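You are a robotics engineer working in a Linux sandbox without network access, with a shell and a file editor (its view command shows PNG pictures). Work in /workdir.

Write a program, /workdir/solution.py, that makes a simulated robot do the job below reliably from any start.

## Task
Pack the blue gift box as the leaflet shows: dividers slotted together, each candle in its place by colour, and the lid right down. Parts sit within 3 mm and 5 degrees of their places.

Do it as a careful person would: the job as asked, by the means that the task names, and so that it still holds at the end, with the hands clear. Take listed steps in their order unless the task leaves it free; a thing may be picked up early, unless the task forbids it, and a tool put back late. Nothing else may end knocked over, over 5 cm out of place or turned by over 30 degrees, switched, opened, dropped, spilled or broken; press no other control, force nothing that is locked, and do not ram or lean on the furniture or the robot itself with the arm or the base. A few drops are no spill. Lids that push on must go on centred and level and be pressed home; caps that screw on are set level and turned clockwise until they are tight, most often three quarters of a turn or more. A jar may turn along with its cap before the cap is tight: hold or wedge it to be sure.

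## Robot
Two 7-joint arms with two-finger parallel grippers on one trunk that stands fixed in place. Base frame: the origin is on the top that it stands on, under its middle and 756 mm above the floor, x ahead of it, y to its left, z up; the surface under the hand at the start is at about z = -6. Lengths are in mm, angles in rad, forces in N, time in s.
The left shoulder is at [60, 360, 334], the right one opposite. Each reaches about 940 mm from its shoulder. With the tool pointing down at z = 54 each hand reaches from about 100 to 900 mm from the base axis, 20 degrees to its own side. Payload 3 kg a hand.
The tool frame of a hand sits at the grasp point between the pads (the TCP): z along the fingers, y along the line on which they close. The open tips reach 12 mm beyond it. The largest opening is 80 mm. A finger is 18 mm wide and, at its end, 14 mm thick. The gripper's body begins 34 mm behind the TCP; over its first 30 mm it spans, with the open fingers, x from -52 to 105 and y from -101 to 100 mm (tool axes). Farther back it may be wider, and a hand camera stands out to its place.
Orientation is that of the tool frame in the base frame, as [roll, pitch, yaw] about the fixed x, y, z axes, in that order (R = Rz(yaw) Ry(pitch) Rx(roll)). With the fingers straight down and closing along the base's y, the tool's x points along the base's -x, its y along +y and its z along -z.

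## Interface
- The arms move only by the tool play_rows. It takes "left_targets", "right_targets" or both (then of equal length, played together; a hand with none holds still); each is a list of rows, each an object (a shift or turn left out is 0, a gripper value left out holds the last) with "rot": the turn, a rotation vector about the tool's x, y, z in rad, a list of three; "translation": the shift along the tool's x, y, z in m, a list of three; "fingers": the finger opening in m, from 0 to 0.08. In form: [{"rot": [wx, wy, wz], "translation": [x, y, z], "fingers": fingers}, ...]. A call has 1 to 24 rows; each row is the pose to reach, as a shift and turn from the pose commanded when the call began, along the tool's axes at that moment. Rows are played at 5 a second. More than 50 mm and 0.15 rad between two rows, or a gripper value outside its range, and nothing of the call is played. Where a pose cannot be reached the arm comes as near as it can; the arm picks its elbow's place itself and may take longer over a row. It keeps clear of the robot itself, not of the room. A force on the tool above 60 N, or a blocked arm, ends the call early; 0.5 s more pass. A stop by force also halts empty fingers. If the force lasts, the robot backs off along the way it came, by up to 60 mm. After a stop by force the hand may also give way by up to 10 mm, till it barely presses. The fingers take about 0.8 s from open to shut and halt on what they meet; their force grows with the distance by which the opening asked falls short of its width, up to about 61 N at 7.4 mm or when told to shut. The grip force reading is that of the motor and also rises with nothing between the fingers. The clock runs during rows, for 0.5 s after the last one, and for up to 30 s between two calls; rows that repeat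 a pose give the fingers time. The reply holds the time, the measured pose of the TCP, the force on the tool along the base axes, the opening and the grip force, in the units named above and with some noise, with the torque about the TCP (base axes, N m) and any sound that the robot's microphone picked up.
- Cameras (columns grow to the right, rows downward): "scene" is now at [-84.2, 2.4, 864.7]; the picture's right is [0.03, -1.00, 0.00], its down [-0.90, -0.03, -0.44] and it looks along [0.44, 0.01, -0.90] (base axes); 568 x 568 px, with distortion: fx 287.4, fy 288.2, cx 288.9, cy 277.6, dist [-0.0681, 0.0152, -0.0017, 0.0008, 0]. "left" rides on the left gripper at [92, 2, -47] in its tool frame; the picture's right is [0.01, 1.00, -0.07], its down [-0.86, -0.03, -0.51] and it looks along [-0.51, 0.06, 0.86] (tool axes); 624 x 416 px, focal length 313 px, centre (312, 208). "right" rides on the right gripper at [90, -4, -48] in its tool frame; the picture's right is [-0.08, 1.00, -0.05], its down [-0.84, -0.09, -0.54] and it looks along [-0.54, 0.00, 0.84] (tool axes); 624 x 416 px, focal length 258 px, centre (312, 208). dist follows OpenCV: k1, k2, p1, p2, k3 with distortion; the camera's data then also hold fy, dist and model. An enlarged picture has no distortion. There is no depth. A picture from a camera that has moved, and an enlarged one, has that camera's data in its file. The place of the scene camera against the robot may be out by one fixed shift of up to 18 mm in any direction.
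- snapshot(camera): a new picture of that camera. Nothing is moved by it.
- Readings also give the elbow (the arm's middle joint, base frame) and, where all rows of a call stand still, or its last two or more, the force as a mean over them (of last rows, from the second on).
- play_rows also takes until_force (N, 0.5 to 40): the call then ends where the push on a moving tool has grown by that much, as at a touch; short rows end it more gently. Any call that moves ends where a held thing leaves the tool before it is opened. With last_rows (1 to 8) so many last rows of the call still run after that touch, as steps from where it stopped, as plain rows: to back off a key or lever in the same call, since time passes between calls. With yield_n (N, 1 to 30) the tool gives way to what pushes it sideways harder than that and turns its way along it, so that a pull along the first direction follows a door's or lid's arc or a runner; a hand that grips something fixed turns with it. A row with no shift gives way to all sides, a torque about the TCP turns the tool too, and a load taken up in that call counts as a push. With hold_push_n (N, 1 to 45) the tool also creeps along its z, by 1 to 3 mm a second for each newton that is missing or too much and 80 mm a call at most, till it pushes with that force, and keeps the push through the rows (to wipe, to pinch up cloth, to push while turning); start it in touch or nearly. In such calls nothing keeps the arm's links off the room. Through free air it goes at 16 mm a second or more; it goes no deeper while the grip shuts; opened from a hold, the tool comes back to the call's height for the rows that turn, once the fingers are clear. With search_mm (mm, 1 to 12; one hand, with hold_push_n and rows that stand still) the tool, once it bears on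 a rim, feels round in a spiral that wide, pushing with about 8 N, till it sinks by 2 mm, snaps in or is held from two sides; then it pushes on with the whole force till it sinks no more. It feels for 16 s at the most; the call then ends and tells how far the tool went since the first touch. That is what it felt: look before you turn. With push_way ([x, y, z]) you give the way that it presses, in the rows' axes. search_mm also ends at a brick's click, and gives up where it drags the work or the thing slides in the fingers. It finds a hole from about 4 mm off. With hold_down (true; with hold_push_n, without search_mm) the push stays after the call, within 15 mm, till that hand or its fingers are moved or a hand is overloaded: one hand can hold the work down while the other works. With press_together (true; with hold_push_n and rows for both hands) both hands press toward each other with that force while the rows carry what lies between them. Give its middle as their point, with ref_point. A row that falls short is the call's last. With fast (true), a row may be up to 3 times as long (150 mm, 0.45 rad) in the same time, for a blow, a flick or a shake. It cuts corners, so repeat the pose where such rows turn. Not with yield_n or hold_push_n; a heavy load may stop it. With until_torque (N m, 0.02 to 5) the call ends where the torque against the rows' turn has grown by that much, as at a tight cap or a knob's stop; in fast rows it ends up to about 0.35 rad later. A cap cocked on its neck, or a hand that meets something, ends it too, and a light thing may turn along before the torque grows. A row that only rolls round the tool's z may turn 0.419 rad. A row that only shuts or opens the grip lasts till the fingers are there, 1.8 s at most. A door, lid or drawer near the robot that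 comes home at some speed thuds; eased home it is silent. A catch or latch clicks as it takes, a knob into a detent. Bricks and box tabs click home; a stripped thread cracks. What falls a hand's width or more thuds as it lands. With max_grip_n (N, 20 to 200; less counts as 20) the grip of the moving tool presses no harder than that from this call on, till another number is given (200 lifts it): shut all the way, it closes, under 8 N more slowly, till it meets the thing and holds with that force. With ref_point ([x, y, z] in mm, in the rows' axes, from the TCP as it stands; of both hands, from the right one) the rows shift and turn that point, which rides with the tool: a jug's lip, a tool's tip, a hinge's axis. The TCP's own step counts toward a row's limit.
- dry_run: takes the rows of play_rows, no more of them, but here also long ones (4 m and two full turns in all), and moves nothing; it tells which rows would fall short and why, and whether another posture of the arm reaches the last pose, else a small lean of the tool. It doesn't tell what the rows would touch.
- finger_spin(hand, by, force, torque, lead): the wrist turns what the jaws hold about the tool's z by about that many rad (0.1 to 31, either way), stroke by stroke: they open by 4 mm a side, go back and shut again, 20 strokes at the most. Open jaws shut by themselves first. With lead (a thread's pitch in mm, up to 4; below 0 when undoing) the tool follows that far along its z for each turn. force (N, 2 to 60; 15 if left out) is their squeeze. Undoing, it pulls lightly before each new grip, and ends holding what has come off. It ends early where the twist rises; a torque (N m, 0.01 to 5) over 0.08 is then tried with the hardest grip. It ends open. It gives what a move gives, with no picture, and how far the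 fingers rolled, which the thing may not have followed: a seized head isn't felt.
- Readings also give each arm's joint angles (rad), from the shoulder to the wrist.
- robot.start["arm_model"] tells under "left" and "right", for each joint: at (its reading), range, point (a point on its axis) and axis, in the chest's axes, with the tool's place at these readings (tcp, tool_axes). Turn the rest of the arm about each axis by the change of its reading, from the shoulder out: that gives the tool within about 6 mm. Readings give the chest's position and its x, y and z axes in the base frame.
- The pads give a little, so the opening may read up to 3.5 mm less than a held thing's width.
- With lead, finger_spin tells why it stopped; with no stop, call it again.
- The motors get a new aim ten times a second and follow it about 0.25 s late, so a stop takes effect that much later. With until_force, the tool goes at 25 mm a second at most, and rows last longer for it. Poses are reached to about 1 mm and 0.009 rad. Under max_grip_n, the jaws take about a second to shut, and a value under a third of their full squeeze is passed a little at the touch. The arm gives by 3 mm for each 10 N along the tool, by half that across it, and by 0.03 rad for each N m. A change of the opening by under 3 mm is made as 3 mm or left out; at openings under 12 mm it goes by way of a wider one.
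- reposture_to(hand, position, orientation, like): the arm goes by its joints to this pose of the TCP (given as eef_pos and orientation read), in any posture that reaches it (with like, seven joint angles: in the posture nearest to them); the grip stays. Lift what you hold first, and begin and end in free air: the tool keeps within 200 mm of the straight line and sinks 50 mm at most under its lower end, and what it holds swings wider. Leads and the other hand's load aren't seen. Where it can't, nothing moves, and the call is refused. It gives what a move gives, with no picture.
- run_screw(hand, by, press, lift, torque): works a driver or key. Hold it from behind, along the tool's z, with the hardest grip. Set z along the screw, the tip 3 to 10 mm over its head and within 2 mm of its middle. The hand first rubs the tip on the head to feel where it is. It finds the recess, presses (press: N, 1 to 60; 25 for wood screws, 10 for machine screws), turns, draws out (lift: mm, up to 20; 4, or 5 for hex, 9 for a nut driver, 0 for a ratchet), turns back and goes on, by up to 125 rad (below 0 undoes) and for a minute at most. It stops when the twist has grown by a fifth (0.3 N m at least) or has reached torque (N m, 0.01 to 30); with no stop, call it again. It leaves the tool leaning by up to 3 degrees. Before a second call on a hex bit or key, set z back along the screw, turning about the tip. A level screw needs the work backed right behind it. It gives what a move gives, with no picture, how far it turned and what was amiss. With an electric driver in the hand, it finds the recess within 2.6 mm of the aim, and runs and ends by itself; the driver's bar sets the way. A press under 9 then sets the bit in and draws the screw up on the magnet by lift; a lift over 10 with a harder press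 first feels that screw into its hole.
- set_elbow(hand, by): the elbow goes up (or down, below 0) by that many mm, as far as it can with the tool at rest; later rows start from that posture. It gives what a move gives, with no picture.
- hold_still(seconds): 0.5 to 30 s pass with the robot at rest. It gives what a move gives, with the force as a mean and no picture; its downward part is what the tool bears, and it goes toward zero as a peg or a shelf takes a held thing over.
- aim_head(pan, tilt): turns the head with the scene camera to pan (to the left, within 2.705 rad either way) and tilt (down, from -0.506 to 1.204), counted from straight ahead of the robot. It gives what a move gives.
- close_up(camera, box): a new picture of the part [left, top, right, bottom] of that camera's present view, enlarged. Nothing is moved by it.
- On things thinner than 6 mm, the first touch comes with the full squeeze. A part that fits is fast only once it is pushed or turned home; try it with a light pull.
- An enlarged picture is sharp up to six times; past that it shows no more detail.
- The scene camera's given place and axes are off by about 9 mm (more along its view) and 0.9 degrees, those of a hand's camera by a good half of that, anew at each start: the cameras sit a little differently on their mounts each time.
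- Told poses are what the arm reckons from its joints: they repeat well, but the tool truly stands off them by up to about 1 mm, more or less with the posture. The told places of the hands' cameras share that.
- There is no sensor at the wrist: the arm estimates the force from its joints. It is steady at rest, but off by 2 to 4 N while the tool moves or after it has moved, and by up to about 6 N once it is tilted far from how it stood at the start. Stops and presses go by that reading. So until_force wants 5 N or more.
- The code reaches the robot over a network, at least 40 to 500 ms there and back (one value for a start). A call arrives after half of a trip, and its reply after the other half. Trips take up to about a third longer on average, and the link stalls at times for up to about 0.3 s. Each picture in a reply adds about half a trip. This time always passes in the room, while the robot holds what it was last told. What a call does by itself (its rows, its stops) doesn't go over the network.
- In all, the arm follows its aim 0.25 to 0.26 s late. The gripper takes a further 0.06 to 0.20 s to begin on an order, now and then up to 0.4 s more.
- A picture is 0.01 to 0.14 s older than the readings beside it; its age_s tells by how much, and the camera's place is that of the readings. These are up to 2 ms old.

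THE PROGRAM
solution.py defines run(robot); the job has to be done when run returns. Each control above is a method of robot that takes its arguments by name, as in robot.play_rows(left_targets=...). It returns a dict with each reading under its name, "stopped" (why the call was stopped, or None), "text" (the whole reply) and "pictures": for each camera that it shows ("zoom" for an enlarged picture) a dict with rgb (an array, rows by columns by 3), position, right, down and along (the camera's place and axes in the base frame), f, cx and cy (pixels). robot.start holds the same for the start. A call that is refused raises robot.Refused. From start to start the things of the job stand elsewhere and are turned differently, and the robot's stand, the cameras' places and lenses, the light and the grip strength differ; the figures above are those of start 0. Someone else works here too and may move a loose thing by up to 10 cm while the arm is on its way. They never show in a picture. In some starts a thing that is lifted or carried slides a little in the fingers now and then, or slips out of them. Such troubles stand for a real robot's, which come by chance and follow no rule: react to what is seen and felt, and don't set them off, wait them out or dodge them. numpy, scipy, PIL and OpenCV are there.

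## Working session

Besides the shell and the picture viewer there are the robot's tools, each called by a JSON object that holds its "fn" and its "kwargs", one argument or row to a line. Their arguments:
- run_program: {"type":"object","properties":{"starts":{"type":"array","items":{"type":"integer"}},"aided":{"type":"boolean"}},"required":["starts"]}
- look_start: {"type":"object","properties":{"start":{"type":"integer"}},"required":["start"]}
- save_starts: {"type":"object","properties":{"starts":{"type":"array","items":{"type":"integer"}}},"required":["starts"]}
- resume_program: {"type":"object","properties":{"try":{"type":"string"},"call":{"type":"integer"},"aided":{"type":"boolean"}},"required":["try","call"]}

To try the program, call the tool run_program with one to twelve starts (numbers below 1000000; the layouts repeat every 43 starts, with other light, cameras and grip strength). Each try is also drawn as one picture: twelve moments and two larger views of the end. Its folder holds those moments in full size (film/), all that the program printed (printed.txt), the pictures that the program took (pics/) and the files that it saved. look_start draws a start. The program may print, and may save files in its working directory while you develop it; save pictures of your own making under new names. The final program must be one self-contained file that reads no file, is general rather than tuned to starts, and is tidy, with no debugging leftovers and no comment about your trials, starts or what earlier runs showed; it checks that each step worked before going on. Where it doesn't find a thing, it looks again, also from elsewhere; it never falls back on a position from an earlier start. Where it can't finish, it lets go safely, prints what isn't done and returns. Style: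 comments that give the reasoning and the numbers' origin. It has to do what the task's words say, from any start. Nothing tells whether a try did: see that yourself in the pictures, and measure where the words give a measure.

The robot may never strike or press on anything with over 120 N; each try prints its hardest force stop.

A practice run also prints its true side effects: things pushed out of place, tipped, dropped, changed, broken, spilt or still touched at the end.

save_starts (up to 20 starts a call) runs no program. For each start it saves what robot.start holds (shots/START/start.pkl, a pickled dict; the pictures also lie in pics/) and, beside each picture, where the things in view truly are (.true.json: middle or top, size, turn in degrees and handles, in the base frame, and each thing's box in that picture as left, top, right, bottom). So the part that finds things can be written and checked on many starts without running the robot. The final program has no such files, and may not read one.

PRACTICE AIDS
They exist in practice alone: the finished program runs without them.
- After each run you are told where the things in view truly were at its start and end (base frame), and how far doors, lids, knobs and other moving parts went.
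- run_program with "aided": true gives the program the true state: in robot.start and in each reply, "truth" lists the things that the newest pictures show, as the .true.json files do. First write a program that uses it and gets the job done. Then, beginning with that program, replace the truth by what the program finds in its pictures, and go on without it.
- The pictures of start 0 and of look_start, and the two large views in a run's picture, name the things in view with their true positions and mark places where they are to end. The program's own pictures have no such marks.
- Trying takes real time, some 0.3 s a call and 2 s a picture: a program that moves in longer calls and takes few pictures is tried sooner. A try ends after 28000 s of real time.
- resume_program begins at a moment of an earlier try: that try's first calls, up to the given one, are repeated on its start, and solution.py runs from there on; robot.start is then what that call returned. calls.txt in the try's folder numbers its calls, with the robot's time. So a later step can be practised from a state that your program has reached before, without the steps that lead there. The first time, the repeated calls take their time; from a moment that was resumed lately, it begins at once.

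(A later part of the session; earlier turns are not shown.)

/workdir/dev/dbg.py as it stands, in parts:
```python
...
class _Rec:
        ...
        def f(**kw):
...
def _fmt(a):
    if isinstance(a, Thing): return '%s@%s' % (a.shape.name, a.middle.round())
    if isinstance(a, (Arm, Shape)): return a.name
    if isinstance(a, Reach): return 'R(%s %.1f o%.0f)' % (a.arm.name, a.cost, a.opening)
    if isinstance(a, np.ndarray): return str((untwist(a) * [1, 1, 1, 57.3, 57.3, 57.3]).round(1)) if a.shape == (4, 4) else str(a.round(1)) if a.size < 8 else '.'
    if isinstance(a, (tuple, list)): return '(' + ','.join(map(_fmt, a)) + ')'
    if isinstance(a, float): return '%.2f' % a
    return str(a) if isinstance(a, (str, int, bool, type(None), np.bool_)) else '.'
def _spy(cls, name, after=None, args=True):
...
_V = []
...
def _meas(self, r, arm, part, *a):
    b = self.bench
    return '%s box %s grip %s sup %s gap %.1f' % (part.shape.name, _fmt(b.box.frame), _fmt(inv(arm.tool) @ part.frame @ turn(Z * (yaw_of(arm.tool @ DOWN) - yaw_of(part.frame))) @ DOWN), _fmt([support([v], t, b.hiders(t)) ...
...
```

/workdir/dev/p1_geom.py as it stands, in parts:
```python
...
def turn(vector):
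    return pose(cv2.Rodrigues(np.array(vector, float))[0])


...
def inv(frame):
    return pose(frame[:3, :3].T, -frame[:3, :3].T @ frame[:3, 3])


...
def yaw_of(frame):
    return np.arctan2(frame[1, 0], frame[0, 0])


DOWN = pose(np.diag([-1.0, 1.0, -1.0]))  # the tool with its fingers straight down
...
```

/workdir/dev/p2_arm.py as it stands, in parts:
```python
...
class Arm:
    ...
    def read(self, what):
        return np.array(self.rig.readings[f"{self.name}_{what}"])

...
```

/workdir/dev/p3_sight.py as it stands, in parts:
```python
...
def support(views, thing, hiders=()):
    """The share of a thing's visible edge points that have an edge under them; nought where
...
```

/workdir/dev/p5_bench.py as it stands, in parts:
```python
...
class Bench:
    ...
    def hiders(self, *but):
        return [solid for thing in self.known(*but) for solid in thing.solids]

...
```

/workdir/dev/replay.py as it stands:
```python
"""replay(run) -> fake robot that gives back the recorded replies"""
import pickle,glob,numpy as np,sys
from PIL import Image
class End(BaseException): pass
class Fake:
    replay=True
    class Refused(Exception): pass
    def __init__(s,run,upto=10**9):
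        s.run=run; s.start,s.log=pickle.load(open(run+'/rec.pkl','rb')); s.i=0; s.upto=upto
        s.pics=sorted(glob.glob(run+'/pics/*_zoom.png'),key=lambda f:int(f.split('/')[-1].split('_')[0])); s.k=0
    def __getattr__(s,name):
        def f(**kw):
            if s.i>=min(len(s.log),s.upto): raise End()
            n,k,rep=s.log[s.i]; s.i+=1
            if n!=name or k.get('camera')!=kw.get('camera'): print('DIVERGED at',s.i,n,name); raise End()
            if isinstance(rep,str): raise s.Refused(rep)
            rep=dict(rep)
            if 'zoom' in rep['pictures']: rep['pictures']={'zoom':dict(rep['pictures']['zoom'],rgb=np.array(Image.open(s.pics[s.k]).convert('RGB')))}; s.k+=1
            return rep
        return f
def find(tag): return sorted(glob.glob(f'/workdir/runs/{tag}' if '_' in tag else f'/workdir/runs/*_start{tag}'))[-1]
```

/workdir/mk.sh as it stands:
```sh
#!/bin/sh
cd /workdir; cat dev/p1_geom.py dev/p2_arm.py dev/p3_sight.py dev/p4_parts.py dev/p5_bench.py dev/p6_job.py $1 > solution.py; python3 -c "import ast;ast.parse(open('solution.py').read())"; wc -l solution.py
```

```bash
cd /workdir && cat dev/p6_job.py
```

```text
# ------------------------------------------------------------------- grips

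HOVER = 75   # how far short of a grip the hand stops to look: the part then fills its picture
CARRY = 95   # a carried part's foot over the bench: 20 mm over the lid's bow, the highest part

Grip = collections.namedtuple("Grip", "drawback tool width")  # the tool's pose is in the part's frame
Reach = collections.namedtuple("Reach", "cost arm frame grip opening posture")  # of a part at `frame`


@functools.cache
def likenesses(shape):
    """The turns after which a part is the same."""
    count = 24 if isinstance(shape, Candle) else 2
    return [turn(Z * 2 * np.pi * k / count) for k in range(count)]


def packing_grips(shape):
    """The grips from above that a part can be packed with, upright or tilted along the fingers'
    faces. The tips reach 15 mm down: a candle stands 16 mm out of the box."""
    scale = Thing.set_scale
    if shape is LID:
        points, width = [(0, 0, LID_TOP * scale + 14)], 18 * scale   # by the knot: it is too wide for the jaws
    elif shape is LONG:
        points, width = [(x * scale, 0, CARD * scale - 3) for x in (0, -42, 42, -52, 52)], 2
    elif shape is SHORT:
        points, width = [(x, 0, CARD * scale - 3) for x in (-15, 15, -27, 27)], 2   # beside the long one that it crosses
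    else:
        points, width = [(0, 0, WAX * scale - 1.5)], 2 * WAX_RADIUS * scale
    return [Grip(4 * abs(tilt) + abs(point[0]) / 25, shift(*point) @ DOWN @ turn(Y * tilt), width)
            for tilt in np.linspace(-1, 1, 11) for point in points]


def side_grips(part):
    """Grips on a candle from its side: across it, less deep where it lies low, or by its two ends,
    clear of the wick. The gripper's body, 34 mm behind the TCP, stays off it."""
    if not isinstance(part.shape, Candle):
        return []
    scale = part.scale
    grips = [Grip(0.5 + short / 8 + abs(height - 28) / 20, shift(side * short, 0, height * scale) @ DOWN @ turn(Y * side * tilt),
                  2 * WAX_RADIUS * scale)
             for tilt in np.pi / 2 + np.linspace(-0.92, 0.92, 9) for side in (1, -1) for height in (42, 34, 24, 14, 6) for short in (3, 8)]
    grips += [Grip(3, shift(side * 15, 0, WAX / 2 * scale) @ DOWN @ turn(Y * side * np.pi / 2), WAX * scale) for side in (1, -1)]
    return [grip for grip in grips if carry(inv(grip.tool), part.shape.rows[:, :3] * scale)[:, 2].min() > -31]


def backed(tool, by):
    return tool @ shift(0, 0, -by)


def raised(tool, by):
    return shift(0, 0, by) @ tool


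class Planner:
    """Chooses hand, grip and postures for a part. Costs are as in Chain.strain: under 2 is easy."""

    def __init__(self, bench, part):
        self.bench, self.part = bench, part
        self.others, self.all = bench.solids(part), bench.solids()

    def reach(self, arm, frames, grip, opening, way, limit):
        """The easiest way to have a grip, or its like, on the part at one of the frames;
        `way(tool, mm)` leads away from there. None if all cost more than the limit."""
        frames = np.array([frame @ same for frame in frames for same in likenesses(self.part.shape)]).reshape(-1, 4, 4)
        frames = frames[(frames @ grip.tool)[:, 2, 2] < -0.2]
        rooms = np.full(len(frames), np.inf)
        for by in (0, 12, 30, HOVER):
            if len(frames):
                rooms = np.minimum(rooms, arm.hand_room(way(frames @ grip.tool, by), self.others, opening))
                frames, rooms = frames[rooms > 0.5], rooms[rooms > 0.5]
        best = None
        for frame, room in zip(frames, rooms):
            tool = frame @ grip.tool
            cost = 3 * np.exp(-room / 3) + 2 * arm.failures_near(tool)
            if cost + 0.3 < limit:
                strain, posture = arm.plan([way(tool, HOVER), tool], self.all)
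                if cost + strain < limit:
                    limit = cost + strain
                    best = Reach(limit, arm, frame, grip, opening, posture)
        return best

    def take(self, arm, grip, limit):
        return (self.reach(arm, [self.part.frame], grip, grip.width + 16, backed, limit)
                or self.reach(arm, [self.part.frame], grip, grip.width + 10, backed, limit))

    def put(self, arm, grip, frames, limit=12):
        return self.reach(arm, frames, grip, max(13, grip.width + 6), raised, limit)

    def move(self, grips, frames):
        """(take, put): how one hand can take the part and put it at one of the frames, or None."""
        best, limit = None, 20
        for grip, arm in itertools.product(sorted(grips, key=lambda grip: grip.drawback), self.bench.rig.arms.values()):
            # A hand that reaches far across drives the other arm from its own ground.
            outlay = grip.drawback + (min(0, arm.side * self.part.middle[1]) / 140) ** 2
            take = outlay + 1.5 < limit and self.take(arm, grip, limit - outlay - 1)
            put = take and self.put(arm, grip, frames, limit - outlay - take.cost)
            if put:
                best, limit = (take, put), outlay + take.cost + put.cost
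        return best

    def standing(self):
        return [flat(*place) for place in self.bench.clearings]

    def lying(self):
        """Frames for a candle lying in a clearing, its wick away from the robot or to a side."""
        rest = shift(-WAX / 2 * self.part.scale, 0, WAX_RADIUS * self.part.scale) @ turn(Y * np.pi / 2)
        return [flat(*place, yaw) @ rest for place in self.bench.clearings for yaw in (-1.6, -0.8, 0, 0.8, 1.6)]


# ----------------------------------------------------------------- the job

TRIES = 12  # setbacks in a row after which the job is given up


class Step:
    """One part's seat, as a pose in the box's frame, and the leaflet's picture that shows it."""

    def __init__(self, picture, shape, x, y, z, yaw=0.0):
        self.picture, self.shape, self.part = picture, shape, None
        self.seat = flat(*np.multiply([x * PITCH, y * PITCH, z], Thing.set_scale), yaw)


class Packer:
    def __init__(self, robot):
        self.rig = Rig(robot)
        self.bench = Bench(self.rig)
        self.arms = list(self.rig.arms.values())
        self.calibrated, self.steps = [], []

    # Going about

    def go(self, arm, tool, posture):
        """Goes to a pose; if the other arm is in the way, that one makes room."""
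        try:
            arm.travel(tool, posture, self.bench.solids())
        except Blocked:
            self.park(arm.other, arm.body(posture))
            arm.travel(tool, posture, self.bench.solids())

    def go_to_any(self, arm, tools, keep_off=NO_SPHERES):
        """Goes to the first of the poses that can be held with ease. Returns whether it did."""
        solids, beside = self.bench.solids(), np.r_[arm.other.body(), keep_off]
        for tool in tools:
            if arm.hand_room(tool, solids, 80) > 15:
                cost, posture = arm.plan([tool], solids, beside + [0, 0, 0, ELBOW_ROOM - 20])
                if cost < 6 and apart(arm.body(posture), beside) > ELBOW_ROOM:
                    with contextlib.suppress(Blocked):
                        arm.travel(tool, posture, solids)
                        return True
        return False

    def park(self, arm, keep_off=NO_SPHERES):
        """High on its own side: out of the head's sight, with its own camera looking round its foot."""
        places = itertools.product((330, 480, 620), (320, 450), range(520, 200, -50))
        if not self.go_to_any(arm, [flat(x, arm.side * y, z, -arm.side * 2.2) @ DOWN for z, x, y in places], keep_off):
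            raise Blocked(f"the {arm.name} arm can't get out of the way")

    def withdraw(self, arm):
        """The hands may start close to the wall and the leaflet: up and straight back comes first."""
        arm.line(raised(arm.aim, max(0, 330 - arm.aim[2, 3])), 40)
        arm.line(shift(min(0, 400 - arm.aim[0, 3]), 0, 0) @ arm.aim, 40)

    def nearer_arm(self, point):
        return max(self.arms, key=lambda arm: (not arm.part, arm.side * point[1]))

    # Finding things

    def overview(self, arm, point):
        """Looks over the bench round a point with a hand's camera."""
        yaws = -arm.side * np.array([2.2, 1.6, 0.8, 0])
        if self.go_to_any(arm, [arm.looking(point, yaw, 380) for yaw in yaws]):
            self.bench.review(self.bench.look(arm.name), around(point, 200))

    def search(self, found):
        """Looks from one place after another, until `found()`."""
        bench = self.bench
        for arm in sorted(self.arms, key=lambda arm: -arm.side * arm.tool[1, 3]):
            self.park(arm)
        for arm in self.arms:
            if bench.leaflet.trust < SURE:
                (_, y0), (x1, y1) = bench.half(arm.side)
                zone = [[x1 - 250, y0], [x1, y1]]
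                bench.seek(bench.look("scene", margin([[x1 - 100, y, 130] for y in (y0, y1)], 170)), zone, [LEAFLET])
        for arm in self.arms:
            bench.survey(arm.side)
        for arm in self.arms:
            if not found():
                bench.review(bench.look(arm.name), bench.half(arm.side))
        bench.find_cloth()
        for x, y in ((200, 330), (330, 60), (480, 380), (130, 100), (300, 520)):
            for arm in self.arms:
                if not found():
                    self.overview(arm, np.array([x, arm.side * y, bench.height]))

    def sighting(self, camera):
        """A view of the box, with the box fitted to that view alone."""
        bench = self.bench
        view = bench.look(camera, margin(bench.box.corners, 30))
        guesses = Chart(view, around(bench.box.middle, 50), 2.5, 1.1 * BOX.radius).guesses(
            BOX, flat(0, 0, bench.height, yaw_of(bench.box.frame) - 0.12), 0.24)
        for _, frame in sorted(guesses, key=lambda guess: -guess[0])[:3]:
            box = Thing(BOX, frame)
            if (fit([view], box, bench.hiders(bench.box), 8, 0.02) or 0) >= LIKELY:
                return [(camera, view, box)]
        return []

    def calibrate(self, arm):
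        """The box is looked at from three sides, from afar and aslant: the turns show where the
        camera sits on the hand, the distances show the box's true size."""
        sightings = []
        for yaw, distance, tilt in ((2.4, 200, 0), (0.8, 200, 0), (-0.8, 200, 0), (0.8, 220, 0.45),
                                    (0.8, 340, 0), (1.6, 340, -0.4)):
            if self.go_to_any(arm, [arm.looking(self.bench.box.middle, -arm.side * (yaw + more), distance + farther, tilt)
                                    for farther in (0, 60, 120) for more in (0, -0.3, 0.3)]):
                sightings += self.sighting(arm.name)
        if len(sightings) < 5:
            raise Trouble(f"the {arm.name} camera didn't see enough of the box")
        self.bench.calibrate(sightings + self.sighting("scene"))

    def find(self, things):
        """Looks for lost things until one is found: where each was last, then everywhere."""
        def found():
            return any(thing.trust for thing in things)

        for thing in things:
            if not found() and thing.middle[0] > 50:
                self.overview(self.nearer_arm(thing.middle), np.r_[thing.middle[:2], self.bench.height])
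        if not found():
            self.search(found)
        if not found():
            raise Trouble(f"no {things[0].shape.name} was found")

    def find_wick(self, candle):
        """Looks at a lying candle square from its side, where both of its ends show."""
        arm, bench = self.nearer_arm(candle.middle), self.bench
        tools = [arm.looking(candle.middle, yaw + candle.tries, distance, tilt)
                 for yaw in np.arange(0, 6.2, 0.3) for distance, tilt in ((210, 0.3), (280, 0))]
        tools.sort(key=lambda tool: abs((tool @ arm.mount)[:3, 2] @ candle.frame[:3, 2]))
        if not self.go_to_any(arm, tools):
            self.park(arm.other)
            self.go_to_any(arm, tools)
        view = bench.look(arm.name, margin(candle.corners, 25))
        if not bench.refit([view], candle, 10, 0.03):
            bench.lose(candle)
            raise Trouble(f"the {candle.shape.name} isn't where it was")
        if not bench.find_wick(view, candle):
            raise Trouble(f"the {candle.shape.name}'s wick doesn't show")

    def prepare(self):
        """Calibrates the cameras, finds the things and lists the leaflet's steps."""
        bench = self.bench
        for arm in self.arms:
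            if arm not in self.calibrated:
                if not bench.box.trust:
                    self.search(lambda: bench.box.trust)
                self.calibrate(arm)
                self.calibrated.append(arm)
                self.park(arm)
        for thing in bench.known(bench.box):
            thing.trust = 0.0  # they were placed by cameras that weren't yet calibrated
        self.search(lambda: all(thing.trust for thing in bench.things if thing.shape not in (LONG, SHORT)))
        colours = bench.read_leaflet("scene")
        if not colours or not bench.rack.trust:
            raise Trouble("the leaflet couldn't be read" if bench.rack.trust else "the rack wasn't found")
        bench.fill_rack()
        bench.find_board()
        cells = itertools.product((0.5, -0.5), (-1, 0, 1))
        self.steps = [Step(2, LONG, 0, 0, FLOOR), *(Step(3, SHORT, x, 0, FLOOR, np.pi / 2) for x in (-0.5, 0.5)),
                      *(Step(4, CANDLES[colour], x, y, FLOOR) for colour, (y, x) in zip(colours, cells)),
                      Step(5, LID, 0, 0, LEDGE)]

    # Taking

    def sight(self, arm, part, whole):
        """Measures a part with the camera of the hand that is coming for it; in a whole picture,
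        its neighbours too. Returns how far it is from where it was thought to be."""
        bench, before = self.bench, part.corners
        thing = part.holder or part
        view = bench.look(arm.name, None if whole else margin(thing.corners, 12))
        if not bench.refit([view], thing, 10 if whole else 4):
            bench.lose(thing)
            return np.inf
        if whole:
            for other in bench.known(thing, bench.leaflet):
                if not other.holder and np.linalg.norm(other.middle - part.middle) < 160:
                    bench.refit([view], other, 8)
            bench.review(view, around(part.middle, 150))
        return np.linalg.norm(part.corners - before, axis=1).max()

    def take(self, part, reach):
        """Picks a part up and lifts it to carrying height."""
        arm, bench = reach.arm, self.bench
        grip = inv(part.frame) @ reach.frame @ reach.grip.tool
        arm.fingers(reach.opening)
        with arm.trying(part.frame @ grip):
            self.go(arm, backed(part.frame @ grip, HOVER), reach.posture)
        # The first look corrects the scene camera's guess, the second shows whether it has been moved since.
        for whole, allowed, nearer in ((True, 20, 40), (False, 6, 25)):
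            if self.sight(arm, part, whole) > allowed:
                raise Trouble(f"the {part.shape.name} isn't where it was")
            tool = part.frame @ grip
            if arm.hand_room(tool, bench.solids(part), reach.opening) < -1:
                raise Trouble(f"there is no room for that grip on the {part.shape.name}")
            with arm.trying(tool):
                if not arm.reaches(tool):
                    raise Trouble(f"the {arm.name} arm can't reach the {part.shape.name} that way")
                arm.glide(backed(tool, nearer), 10)
        with arm.trying(tool):
            if arm.line(tool, 4, until_force=9):
                raise Trouble(f"the fingers met something on the way to the {part.shape.name}")
            arm.fingers(0, max_grip_n=40)
            arm.take_hold(part, reach.grip.width)
        arm.lift(bench.height + CARRY)

    # Putting down

    def post_watch(self, part, put, keep_off=NO_SPHERES):
        """Sends the idle hand to where its camera sees the part go in, from low down and across
        the working hand's own line of sight. Returns whether it got there."""
        bench, watcher = self.bench, put.arm.other
        frame = raised(put.frame, 20)
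        worker = carry_spheres(frame @ put.grip.tool, hand_spheres(put.opening, put.arm.mount))
        spots = carry(Thing(part.shape, frame).scaled, part.shape.rows[::3, :3])

        def worth(tool):
            eye = (tool @ watcher.mount)[:3, 3]
            across = abs(unit((eye - frame[:3, 3]) * [1, 1, 0]) @ (frame @ put.grip.tool)[:3, 1])
            hidden = screened(worker, spots, eye) | cuts(bench.hiders(part), spots, eye - spots)
            return 0.4 * across - hidden.mean() - np.linalg.norm((tool - watcher.tool)[:3, 3]) / 3000

        tools = [watcher.looking(bench.box.middle + 30 * Z, -watcher.side * yaw, distance, tilt)
                 for tilt, distance in ((-0.5, 330), (-0.35, 380), (-0.5, 430)) for yaw in np.arange(0.4, 2.9, 0.3)]
        return self.go_to_any(watcher, sorted(tools, key=worth, reverse=True), np.r_[keep_off, put.arm.body(put.posture)])

    def measure(self, cameras, part, pivot, spread, reach):
        """Measures the box and a part together in two cameras, so that what the cameras' poses err
        by drops out. The part may have moved about the pivot by `spread`. Returns its support."""
        bench, box = self.bench, self.bench.box
        views = [bench.look(camera, margin(np.r_[box.corners, part.corners], 6 + reach)) for camera in cameras]
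        box_frame, part_frame, camera_frame = box.frame, part.frame, views[1].frame

        def setter(x):
            bench.move(box, box_frame @ flat(*x[:4]))
            part.frame = pivot @ twist(x[4:10]) @ inv(pivot) @ part_frame
            views[1].frame = about(box_frame[:3, 3], twist(x[10:])) @ camera_frame

        adjust(list(itertools.product(views, (box, part))), setter,
               [5, 5, 1, 0.05] + spread + [1.5] * 3 + [0.004] * 3, reach, bench.hiders)
        trust = support(views, box, bench.hiders(box))
        if trust is not None and trust < GONE:
            box.trust = 0.0
            raise Trouble("the box isn't where it was")
        return support(views, part, bench.hiders(part)) or 0

    def measure_held(self, arm, cameras, reach):
        """Measures how the part sits in the fingers: it can slide and swivel between their faces."""
        arm.check_hold()
        trust = self.measure(cameras, arm.part, arm.tool, [3, 0.7, 3, 0.01, 0.1, 0.01], reach)
        arm.grip = inv(arm.part.frame) @ arm.tool
        return trust

    def lower(self, arm, frame, force):
        """Lowers the held part toward a frame until it pushes with that force, for which the arm
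        must aim 0.3 mm farther for each newton. Returns how many mm the part stays short."""
        arm.check_hold()
        arm.line(raised(arm.aim, (frame - arm.part.frame)[2, 3] - 2 - 0.3 * force), 2, until_force=force)
        arm.check_hold()
        return (arm.part.frame - frame)[2, 3]

    def insert(self, step, put, watched):
        """Brings the held part over its seat, lines it up by sight and pushes it home."""
        arm, part, bench, box = put.arm, put.arm.part, self.bench, self.bench.box
        seat = inv(box.frame) @ put.frame
        self.go(arm, raised(put.frame @ arm.grip, CARRY - seat[2, 3]), put.posture)
        cameras = arm.name, arm.other.name if watched or self.post_watch(part, put) else "scene"
        depth = RIM * part.scale - seat[2, 3]
        for height, within in ((30, 6), (5, 3)):
            arm.glide(raised(box.frame @ seat @ arm.grip, depth + height), 8)
            self.measure_held(arm, cameras, within)
        # The lid has half a millimetre of play on the lip; the other parts have funnels or 3 mm.
        arm.settle(raised(box.frame @ seat @ arm.grip, depth + 4), 0.25 if part.shape is LID else 0.6)
        if self.lower(arm, box.frame @ seat, 8) > 8:
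            raise Trouble(f"the {part.shape.name} caught on an edge")
        if not isinstance(part.shape, Candle):
            self.lower(arm, box.frame @ seat, 25 if part.shape is LID else 10)
        arm.let_go(put.opening)
        self.inspect(step, part, cameras)

    def inspect(self, step, part, cameras):
        """Counts a step as done if its part is seen to sit within the task's 3 mm and 5 degrees."""
        box = self.bench.box
        if self.measure(cameras, part, shift(*part.middle), [2, 2, 2, 0.03, 0.03, 0.05], 3) < GONE:
            part.trust = 0.0
            raise Trouble(f"the {part.shape.name} doesn't show in its seat")
        seats = [box.frame @ step.seat @ same for same in likenesses(part.shape)]
        miss = min((untwist(inv(seat) @ part.frame) for seat in seats), key=lambda miss: abs(miss[5]))
        print("miss", (miss * [1, 1, 1, 57, 57, 57]).round(1))
        step.part, part.holder = part, box

    def set_down(self, put):
        """Sets the held part down in a clearing."""
        arm, part = put.arm, put.arm.part
        self.go(arm, raised(put.frame @ arm.grip, HOVER), put.posture)
        arm.check_hold()
        if self.bench.refit([self.bench.look(arm.name, margin(part.corners, 15))], part, 6, 0.05):
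            arm.grip = inv(part.frame) @ arm.tool
        arm.glide(raised(put.frame @ arm.grip, 25), 8)
        if self.lower(arm, put.frame, 6) > 6:
            raise Trouble(f"the {part.shape.name} met something on the way down")
        arm.let_go(put.opening)

    # The whole

    def due(self):
        """The open steps of the leaflet's earliest picture that has any."""
        steps = [step for step in self.steps if not step.part]
        return [step for step in steps if step.picture == steps[0].picture]

    def seats(self, part):
        return [self.bench.box.frame @ step.seat for step in self.due() if step.shape is part.shape]

    def fetch(self):
        """Takes a part that is due. One that can't be packed as it lies is taken so that it can
        be stood up, or failing that laid down, in a clearing. Returns the plan for putting it."""
        bench = self.bench
        parts = [thing for thing in bench.things if thing.holder is not bench.box and self.seats(thing)]
        least = min(part.tries for part in parts)
        parts = [part for part in parts if part.tries < least + 2]  # a stubborn one waits for the others
        self.find([part.holder or part for part in parts])
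        # Lying ones come last, when their neighbours are out of the way.
        part = min(parts, key=lambda part: (not part.trust, not part.upright, part.middle[1] < 0, -part.middle[0]))
        part.tries += 1
        if isinstance(part.shape, Candle) and not part.upright:
            self.find_wick(part)
        planner = Planner(bench, part)
        plan = planner.move(packing_grips(part.shape), self.seats(part))
        watched = plan and self.post_watch(part, plan[1], plan[0].arm.body(plan[0].posture))
        if not plan:
            bench.find_clearings()
            plan = planner.move(side_grips(part), planner.standing()) or planner.move(side_grips(part), planner.lying())
        if not plan:
            raise Trouble(f"no grip on the {part.shape.name} is within reach")
        self.take(part, plan[0])
        return plan[0].arm, watched and [plan[1].frame]

    def deliver(self, arm, watched_seat=None):
        """Packs the held part if its grip allows, else sets it down for a new grip."""
        part, planner, grip = arm.part, Planner(self.bench, arm.part), Grip(0, arm.grip, arm.width)
        put = planner.put(arm, grip, watched_seat or self.seats(part))
        if put:
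            step = min(self.due(), key=lambda step: np.linalg.norm((self.bench.box.frame @ step.seat - put.frame)[:3, 3]))
            with arm.trying(put.frame @ arm.grip):
                return self.insert(step, put, watched_seat)
        if not self.bench.clearings:
            self.bench.find_clearings()
        put = planner.put(arm, grip, planner.standing()) or planner.put(arm, grip, planner.lying())
        if not put:
            raise Trouble(f"the {part.shape.name} can't be put anywhere as it is held")
        with arm.trying(put.frame @ arm.grip):
            return self.set_down(put)

    def advance(self):
        self.find([self.bench.box])
        holding = [(arm,) for arm in self.arms if arm.part]
        self.deliver(*(holding[0] if holding else self.fetch()))

    def recover(self):
        """After a setback: notes what has left the fingers, and brings the hands into free air."""
        for arm in self.arms:
            if arm.part:
                with contextlib.suppress(Trouble):
                    arm.lift(self.bench.height + CARRY)
            if not arm.part and arm.tool[2, 3] < self.bench.height + CARRY:
                arm.fingers(min(80, arm.gap + 12))
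                arm.line(backed(arm.aim, HOVER), 10)

    def work(self):
        for arm in self.arms:
            self.withdraw(arm)
        setbacks = 0
        while (self.due() or not self.steps) and setbacks < TRIES:
            open_steps = sum(not step.part for step in self.steps)
            try:
                self.advance() if self.steps else self.prepare()
            except Trouble as trouble:
                print(f"Setback: {trouble}.")
                self.recover()
            setbacks = setbacks + 1 if sum(not step.part for step in self.steps) == open_steps else 0
        for arm in self.arms:
            self.park(arm)


def run(robot):
    Packer(robot).work()
```

```bash
cd /workdir && cat dev/dbg.py dev/t9.py dev/rec.py dev/layouts.py
```

```text
# ======================= development wrapper (not part of the final program)
import pickle as _pk, time as _time, traceback as _tb
np.set_printoptions(precision=2, suppress=True, linewidth=200)
_S = dict(n=0, t=0)
class _Rec:
    def __init__(s, robot): s.r, s.start, s.Refused, s.log = robot, robot.start, robot.Refused, []
    def __getattr__(s, name):
        def f(**kw):
            _S['n'] += 1
            try: rep = getattr(s.r, name)(**kw)
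            except s.Refused as e:
                s.log.append((name, kw, str(e))); print('#%d REFUSED' % _S['n'], name, e, {k: np.round(v, 2).tolist() for k, v in kw.items() if k in ('position', 'like')}); raise
            s.log.append((name, kw, dict(rep, pictures={c: {k: v for k, v in p.items() if k != 'rgb'} for c, p in rep.get('pictures', {}).items()})))
            _S['t'] = rep.get('time', _S['t'])
            extra = [l for l in rep['text'].split('\n') if 'sound' in l or 'microphone' in l]
            if 'zoom' in rep.get('pictures', {}): _S['rgb'] = np.asarray(rep['pictures']['zoom']['rgb'])
            if (rep.get('stopped') and 'as much as was asked' not in rep['stopped']) or extra: print('#%d' % _S['n'], name, 'STOP', str(rep.get('stopped'))[:110], extra)
            return rep
        return f
def _fmt(a):
    if isinstance(a, Thing): return '%s@%s' % (a.shape.name, a.middle.round())
    if isinstance(a, (Arm, Shape)): return a.name
    if isinstance(a, Reach): return 'R(%s %.1f o%.0f)' % (a.arm.name, a.cost, a.opening)
    if isinstance(a, np.ndarray): return str((untwist(a) * [1, 1, 1, 57.3, 57.3, 57.3]).round(1)) if a.shape == (4, 4) else str(a.round(1)) if a.size < 8 else '.'
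    if isinstance(a, (tuple, list)): return '(' + ','.join(map(_fmt, a)) + ')'
    if isinstance(a, float): return '%.2f' % a
    return str(a) if isinstance(a, (str, int, bool, type(None), np.bool_)) else '.'
def _spy(cls, name, after=None, args=True):
    old = getattr(cls, name, None)
    if old is None: return
    def new(self, *a, **k):
        pre = ' '.join(map(_fmt, a)) if args else ''
        try:
            try: r = old(self, *a, **k)
            finally: _flush(getattr(self, 'bench', self))
        except Trouble as e:
            if not getattr(e, 'shown', 0): print('#%d t%.0f %s %s !! %s' % (_S['n'], _S['t'], name, pre, e)); e.shown = 1
            raise
        print('#%d t%.0f %s %s ->' % (_S['n'], _S['t'], name, pre), after(self, r, *a) if after else _fmt(r))
        return r
    setattr(cls, name, new)
_V = []
_look = Bench.look
def _look2(self, camera, points=None):
    v = _look(self, camera, points); v.n = _S['n']; v.rgb = _S['rgb']; v.camera = camera; _V.append(v); _W.append(v); del _V[:-6]; return v
_W = []
def _flush(bench):
    while _W:
        v = _W.pop(); im = np.ascontiguousarray(v.rgb[..., ::-1])
        cv2.imwrite('r%03d.jpg' % v.n, im, [1, 92])
        for t in bench.known():
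            rows = facing_edges(t, v.eye)[1]
            for p in v.project(rows[v.shows(rows[:, :3], bench.hiders(t)), :3]):
                cv2.circle(im, tuple(int(x) for x in np.round(p * 8)), 5, (0, 0, 255), -1, cv2.LINE_AA, 3)
        cv2.imwrite('o%03d.jpg' % v.n, im, [1, 92])
Bench.look = _look2
def _meas(self, r, arm, part, *a):
    b = self.bench
    return '%s box %s grip %s sup %s gap %.1f' % (part.shape.name, _fmt(b.box.frame), _fmt(inv(arm.tool) @ part.frame @ turn(Z * (yaw_of(arm.tool @ DOWN) - yaw_of(part.frame))) @ DOWN), _fmt([support([v], t, b.hiders(t)) for t in (b.box, part) for v in _V[-2:]]), arm.gap)
_spy(Packer, 'measure', _meas, False)
_spy(Packer, 'search', lambda s, r, *a: '; '.join('%s %.2f%s' % (_fmt(t), t.trust, '' if t.frame[2, 2] > .9 else ' LYING') for t in s.bench.things), False)
_spy(Packer, 'calibrate', lambda s, r, arm: '%s scene %s scale %.4f box %s' % (_fmt(s.bench.corrections[arm.name]), _fmt(s.bench.corrections['scene']), Thing.set_scale, _fmt(s.bench.box.frame)))
for _n in ('plan_packing', 'plan_turning', 'sight', 'take', 'put', 'pack', 'hand_over', 'lower', 'inspect', 'press', 'rescue'): _spy(Packer, _n)
_spy(Bench, 'read_leaflet')
_run = run
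def run(robot):
    rec = _Rec(robot); t0 = _time.process_time()
    try: _run(rec)
    except Trouble as e: print('TROUBLE', e)
    except Exception: print('CRASH', _tb.format_exc()[-700:])
    finally:
        if type(robot).__name__ != 'Fake': _pk.dump((dict(robot.start), rec.log), open('rec.pkl', 'wb'))
        print('END calls %d sim %.0f s cpu %.0f s' % (_S['n'], _S['t'], _time.process_time() - t0))
# offline planner check on true layouts
exec(open('/workdir/dev/off.py').read())
for f in ('p5_bench','p6_job'): exec(open(f'/workdir/dev/{f}.py').read())
L=pickle.load(open('/workdir/dev/layouts.pkl','rb'))
def setup(s):
    class R: start=pickle.load(open(f'/workdir/shots/{s}/start.pkl','rb'))
    P=Packer(R); b=P.bench; T=L[s]; g=lambda n:[t for t in T if t['name']==n]
    Thing.set_scale=sc=g('gift box')[0]['size'][0]/149.; b.height=g('gift box')[0]['foot_top_z'][0]
    def put(th,t,d=0):
        th.trust=1; th.frame=flat(*t['centre'][:2],t['foot_top_z'][0],np.radians(t['yaw']+d))
        if t['tilt']>45: th.frame=flat(*t['centre'],np.radians(t['yaw']+90))@turn(Y*np.pi/2)@shift(0,0,-28*sc)
    put(b.box,g('gift box')[0]); put(b.lid,g('gift box lid')[0])
    if g('gift box leaflet'): put(b.leaflet,g('gift box leaflet')[0])
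    put(b.things[4],g('long divider')[0])
    for th,t in zip(b.things[5:7],g('short divider')): put(th,t)
    b.rack.trust=1; b.rack.frame=b.things[5].frame@shift(0,0,-2.6); b.fill_rack()
    if not b.leaflet.trust: b.leaflet.trust=1; b.leaflet.frame=flat(640,-300,0,-1.57)
    for c,sh in CANDLES.items():
        for th,t in zip([t for t in b.things if t.shape is sh],g(c+' votive')): put(th,t)
    for t in g('lid board'): b.board=moved(flat(*t['centre'],np.radians(t['yaw'])),[block(-np.array(t['size'])/2-[3,3,1],np.array(t['size'])/2+[3,3,1])])
    b.find_cloth(); b.look=lambda *a:b.first_view; b.find_clearings()
    cells = itertools.product((0.5, -0.5), (-1, 0, 1))
    P.steps=[Step(2, LONG, 0, 0, FLOOR), *(Step(3, SHORT, x, 0, FLOOR, np.pi / 2) for x in (-0.5, 0.5)),*(Step(4, CANDLES[colour], x, y, FLOOR) for colour, (y, x) in zip('yellow cream purple purple cream yellow'.split(), cells)),Step(5, LID, 0, 0, LEDGE)]
    for a in P.arms:
        for z,y in itertools.product((330,480),range(520,200,-50)):
            t=flat(320,a.side*y,z,-a.side*2.2)@DOWN; c,q=a.plan([t],b.solids())
            if c<6 and a.hand_room(t,b.solids(),80)>15: break
        P.rig.readings.update({a.name+'_joint angles':q,a.name+'_eef_pos':t[:3,3],a.name+'_orientation':Rotation.from_matrix(t[:3,:3]).as_euler('xyz')})
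    return P
def desc(pl):
    if not pl: return 'NONE'
    t,p=pl; return '%s d%.1f take %.1f(%.0f°) put %.1f(%.0f°) w%.0f'%(t.arm.name[0],t.grip.drawback,t.cost,np.degrees(np.arccos(-(t.frame@t.grip.tool)[2,2])),p.cost,np.degrees(np.arccos(-(p.frame@p.grip.tool)[2,2])),t.grip.width)
if __name__=='__main__':
  for s in map(int,sys.argv[1:]):
    P=setup(s); b=P.bench; out=[]; T0=time.time()
    while P.due():
        parts=[t for t in b.known() if t.holder is not b.box and P.seats(t)]
        part=min(parts, key=lambda part: (not part.trust, not part.upright, part.middle[1] < 0, -part.middle[0]))
        t0=time.time(); pl=Planner(b,part); plan=pl.move(packing_grips(part.shape),P.seats(part))
        tag='%s(%.0f,%.0f)'%(part.shape.name[:4],*part.middle[:2])
        if plan:
            if plan[0].cost+plan[1].cost+plan[0].grip.drawback>6.5 or plan[0].arm.side*part.middle[1]<-270: out.append(tag+' '+desc(plan))
        else:
            for flip in (0,1)[:2-part.upright]:
                t0=time.time(); part.frame=part.frame@(shift(0,0,WAX*part.scale)@turn(X*np.pi) if flip else np.eye(4))
                p1=pl.move(side_grips(part),pl.standing()); k='stand'
                if not p1:
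                    p1=pl.move(side_grips(part),pl.lying()); k='lay'
                    if p1:
                        f=part.frame; part.frame=p1[1].frame; k='lay[then '+desc(Planner(b,part).move(side_grips(part),pl.standing()))+']'; part.frame=f
                out.append('%s wick%.0f %s %s %.0fs'%(tag,np.degrees(np.arctan2(part.frame[1,2],part.frame[0,2])),k,desc(p1),time.time()-t0))
        fr=plan[1].frame if plan else P.seats(part)[0]
        step=min(P.due(),key=lambda step: np.linalg.norm((b.box.frame@step.seat-fr)[:3,3])); step.part=part; part.holder=b.box; part.frame=fr
    print(s,'%.0fs'%(time.time()-T0),[c[:2].astype(int).tolist() for c in b.clearings],'\n    '+'\n    '.join(out),flush=True)
import pickle,sys,numpy as np
np.set_printoptions(precision=2,suppress=True,linewidth=200)
sys.path.insert(0,'/workdir/dev')
from replay import find
start,log=pickle.load(open(find(sys.argv[1])+'/rec.pkl','rb'))
a,b=int(sys.argv[2]),int(sys.argv[3])
for n in range(a,min(b,len(log))+1):
    name,kw,rep=log[n-1]
    if isinstance(rep,str): print(n,name,'REFUSED',rep); continue
    h=kw.get('hand') or kw.get('camera') or ('left' if 'left_targets' in kw else 'right')
    if name in('close_up',): print(n,name,h); continue
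    if name=='dry_run': print(n,name,rep['text'][:400]); continue
    rows=kw.get(h+'_targets'); o={k:v for k,v in kw.items() if not k.endswith('targets') and k not in('hand','like','orientation','position')}
    print(n,name,h,(len(rows),{k:np.round(np.array(v)*(1000 if k!='rot' else 1),2).tolist() for k,v in rows[-1].items()}) if rows else np.round(kw.get('position',0)),o,'->',np.array(rep[h+'_eef_pos']),'F',np.array(rep[h+'_ft_force']),'gap',rep[h+'_finger_gap'],'q',np.array(rep[h+'_joint angles']),str(rep['stopped'])[:90])
    if len(sys.argv)>4: print('   ',rep['text'][:int(sys.argv[4])])
import json,glob,pickle,numpy as np
def layout(s):
    T=[]
    srcs=[json.load(open(f))['things'] for f in glob.glob(f'/workdir/shots/{s}/pics/*.true.json')]
    for r in glob.glob(f'/workdir/runs/00[78]_start{s}'):
        t=pickle.load(open(r+'/log.pkl','rb'))['truth']
        srcs.append(list(t.values()) if isinstance(t,dict) else t)
    for src in srcs:
        for t in src:
            if not any(u['name']==t['name'] and np.linalg.norm(np.subtract(u['centre'],t['centre']))<15 for u in T): T.append(t)
    return T
if __name__=='__main__':
    L={s:layout(s) for s in range(31)}; pickle.dump(L,open('/workdir/dev/layouts.pkl','wb'))
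    for s,T in L.items():
        C=[t for t in T if 'votive' in t['name']]
        out=[]
        for t in C:
            c=np.array(t['centre']); d=np.hypot(c[0]-60,abs(c[1])-360)
            nn=min(np.linalg.norm(c[:2]-u['centre'][:2]) for u in C if u is not t)
            if t['tilt']>10 or d<190: out.append('%s(%d,%d) d%d n%d%s'%('L' if t['tilt']>10 else 'u',c[0],c[1],d,nn,' yaw%d'%t['yaw'] if t['tilt']>10 else ''))
        l=[t for t in T if t['name']=='long divider'][0]['centre']
        print(s,len(C),'long d%d'%np.hypot(l[0]-60,l[1]-360),'; '.join(out))
```

```bash
cd /workdir && python3 - <<'E'
s=open('dev/dbg.py').read()
a=s.index('def _meas'); b=s.index("_spy(Packer, 'search'")
s=s[:a]+'''def _meas(self, r, arm, cameras, *a):
    b = self.bench; part = arm.part
    return '%s box %s grip %s sup %s gap %.1f %s' % (part.shape.name, _fmt(b.box.frame), _fmt(inv(arm.tool) @ part.frame @ turn(Z * (yaw_of(arm.tool @ DOWN) - yaw_of(part.frame))) @ DOWN), _fmt([support([v], t, b.hiders(t)) for t in (b.box, part) for v in _V[-2:]]), arm.gap, cameras[1])
_spy(Packer, 'measure_held', _meas, False)
def _plan(self, r, *a):
    if not r: return '%s NONE' % _fmt(self.part)
    t, p = r
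    return '%s %s d%.1f take %.1f(%.0f deg) put %.1f(%.0f deg) w%.0f' % (_fmt(self.part), t.arm.name, t.grip.drawback, t.cost, np.degrees(np.arccos(-(t.frame @ t.grip.tool)[2, 2] * .99999)), p.cost, np.degrees(np.arccos(-(p.frame @ p.grip.tool)[2, 2] * .99999)), t.grip.width)
_spy(Planner, 'move', _plan, False)
'''+s[b:]
s=s.replace("for _n in ('plan_packing', 'plan_turning', 'sight', 'take', 'put', 'pack', 'hand_over', 'lower', 'inspect', 'press', 'rescue'): _spy(Packer, _n)",
"for _n in ('sight', 'set_down', 'find_wick', 'hand_over', 'press', 'rescue'): _spy(Packer, _n)\n_spy(Packer, 'lower', lambda s, r, arm, *a: '%.1f F%s' % (r, arm.read('ft_force')), False)\n_spy(Bench, 'find_board', lambda s, r: len(s.board))\n_spy(Bench, 'find_clearings', lambda s, r: _fmt(s.clearings))")
open('dev/dbg.py','w').write(s)
E
./mk.sh dev/dbg.py
```

```text
1867 solution.py
```

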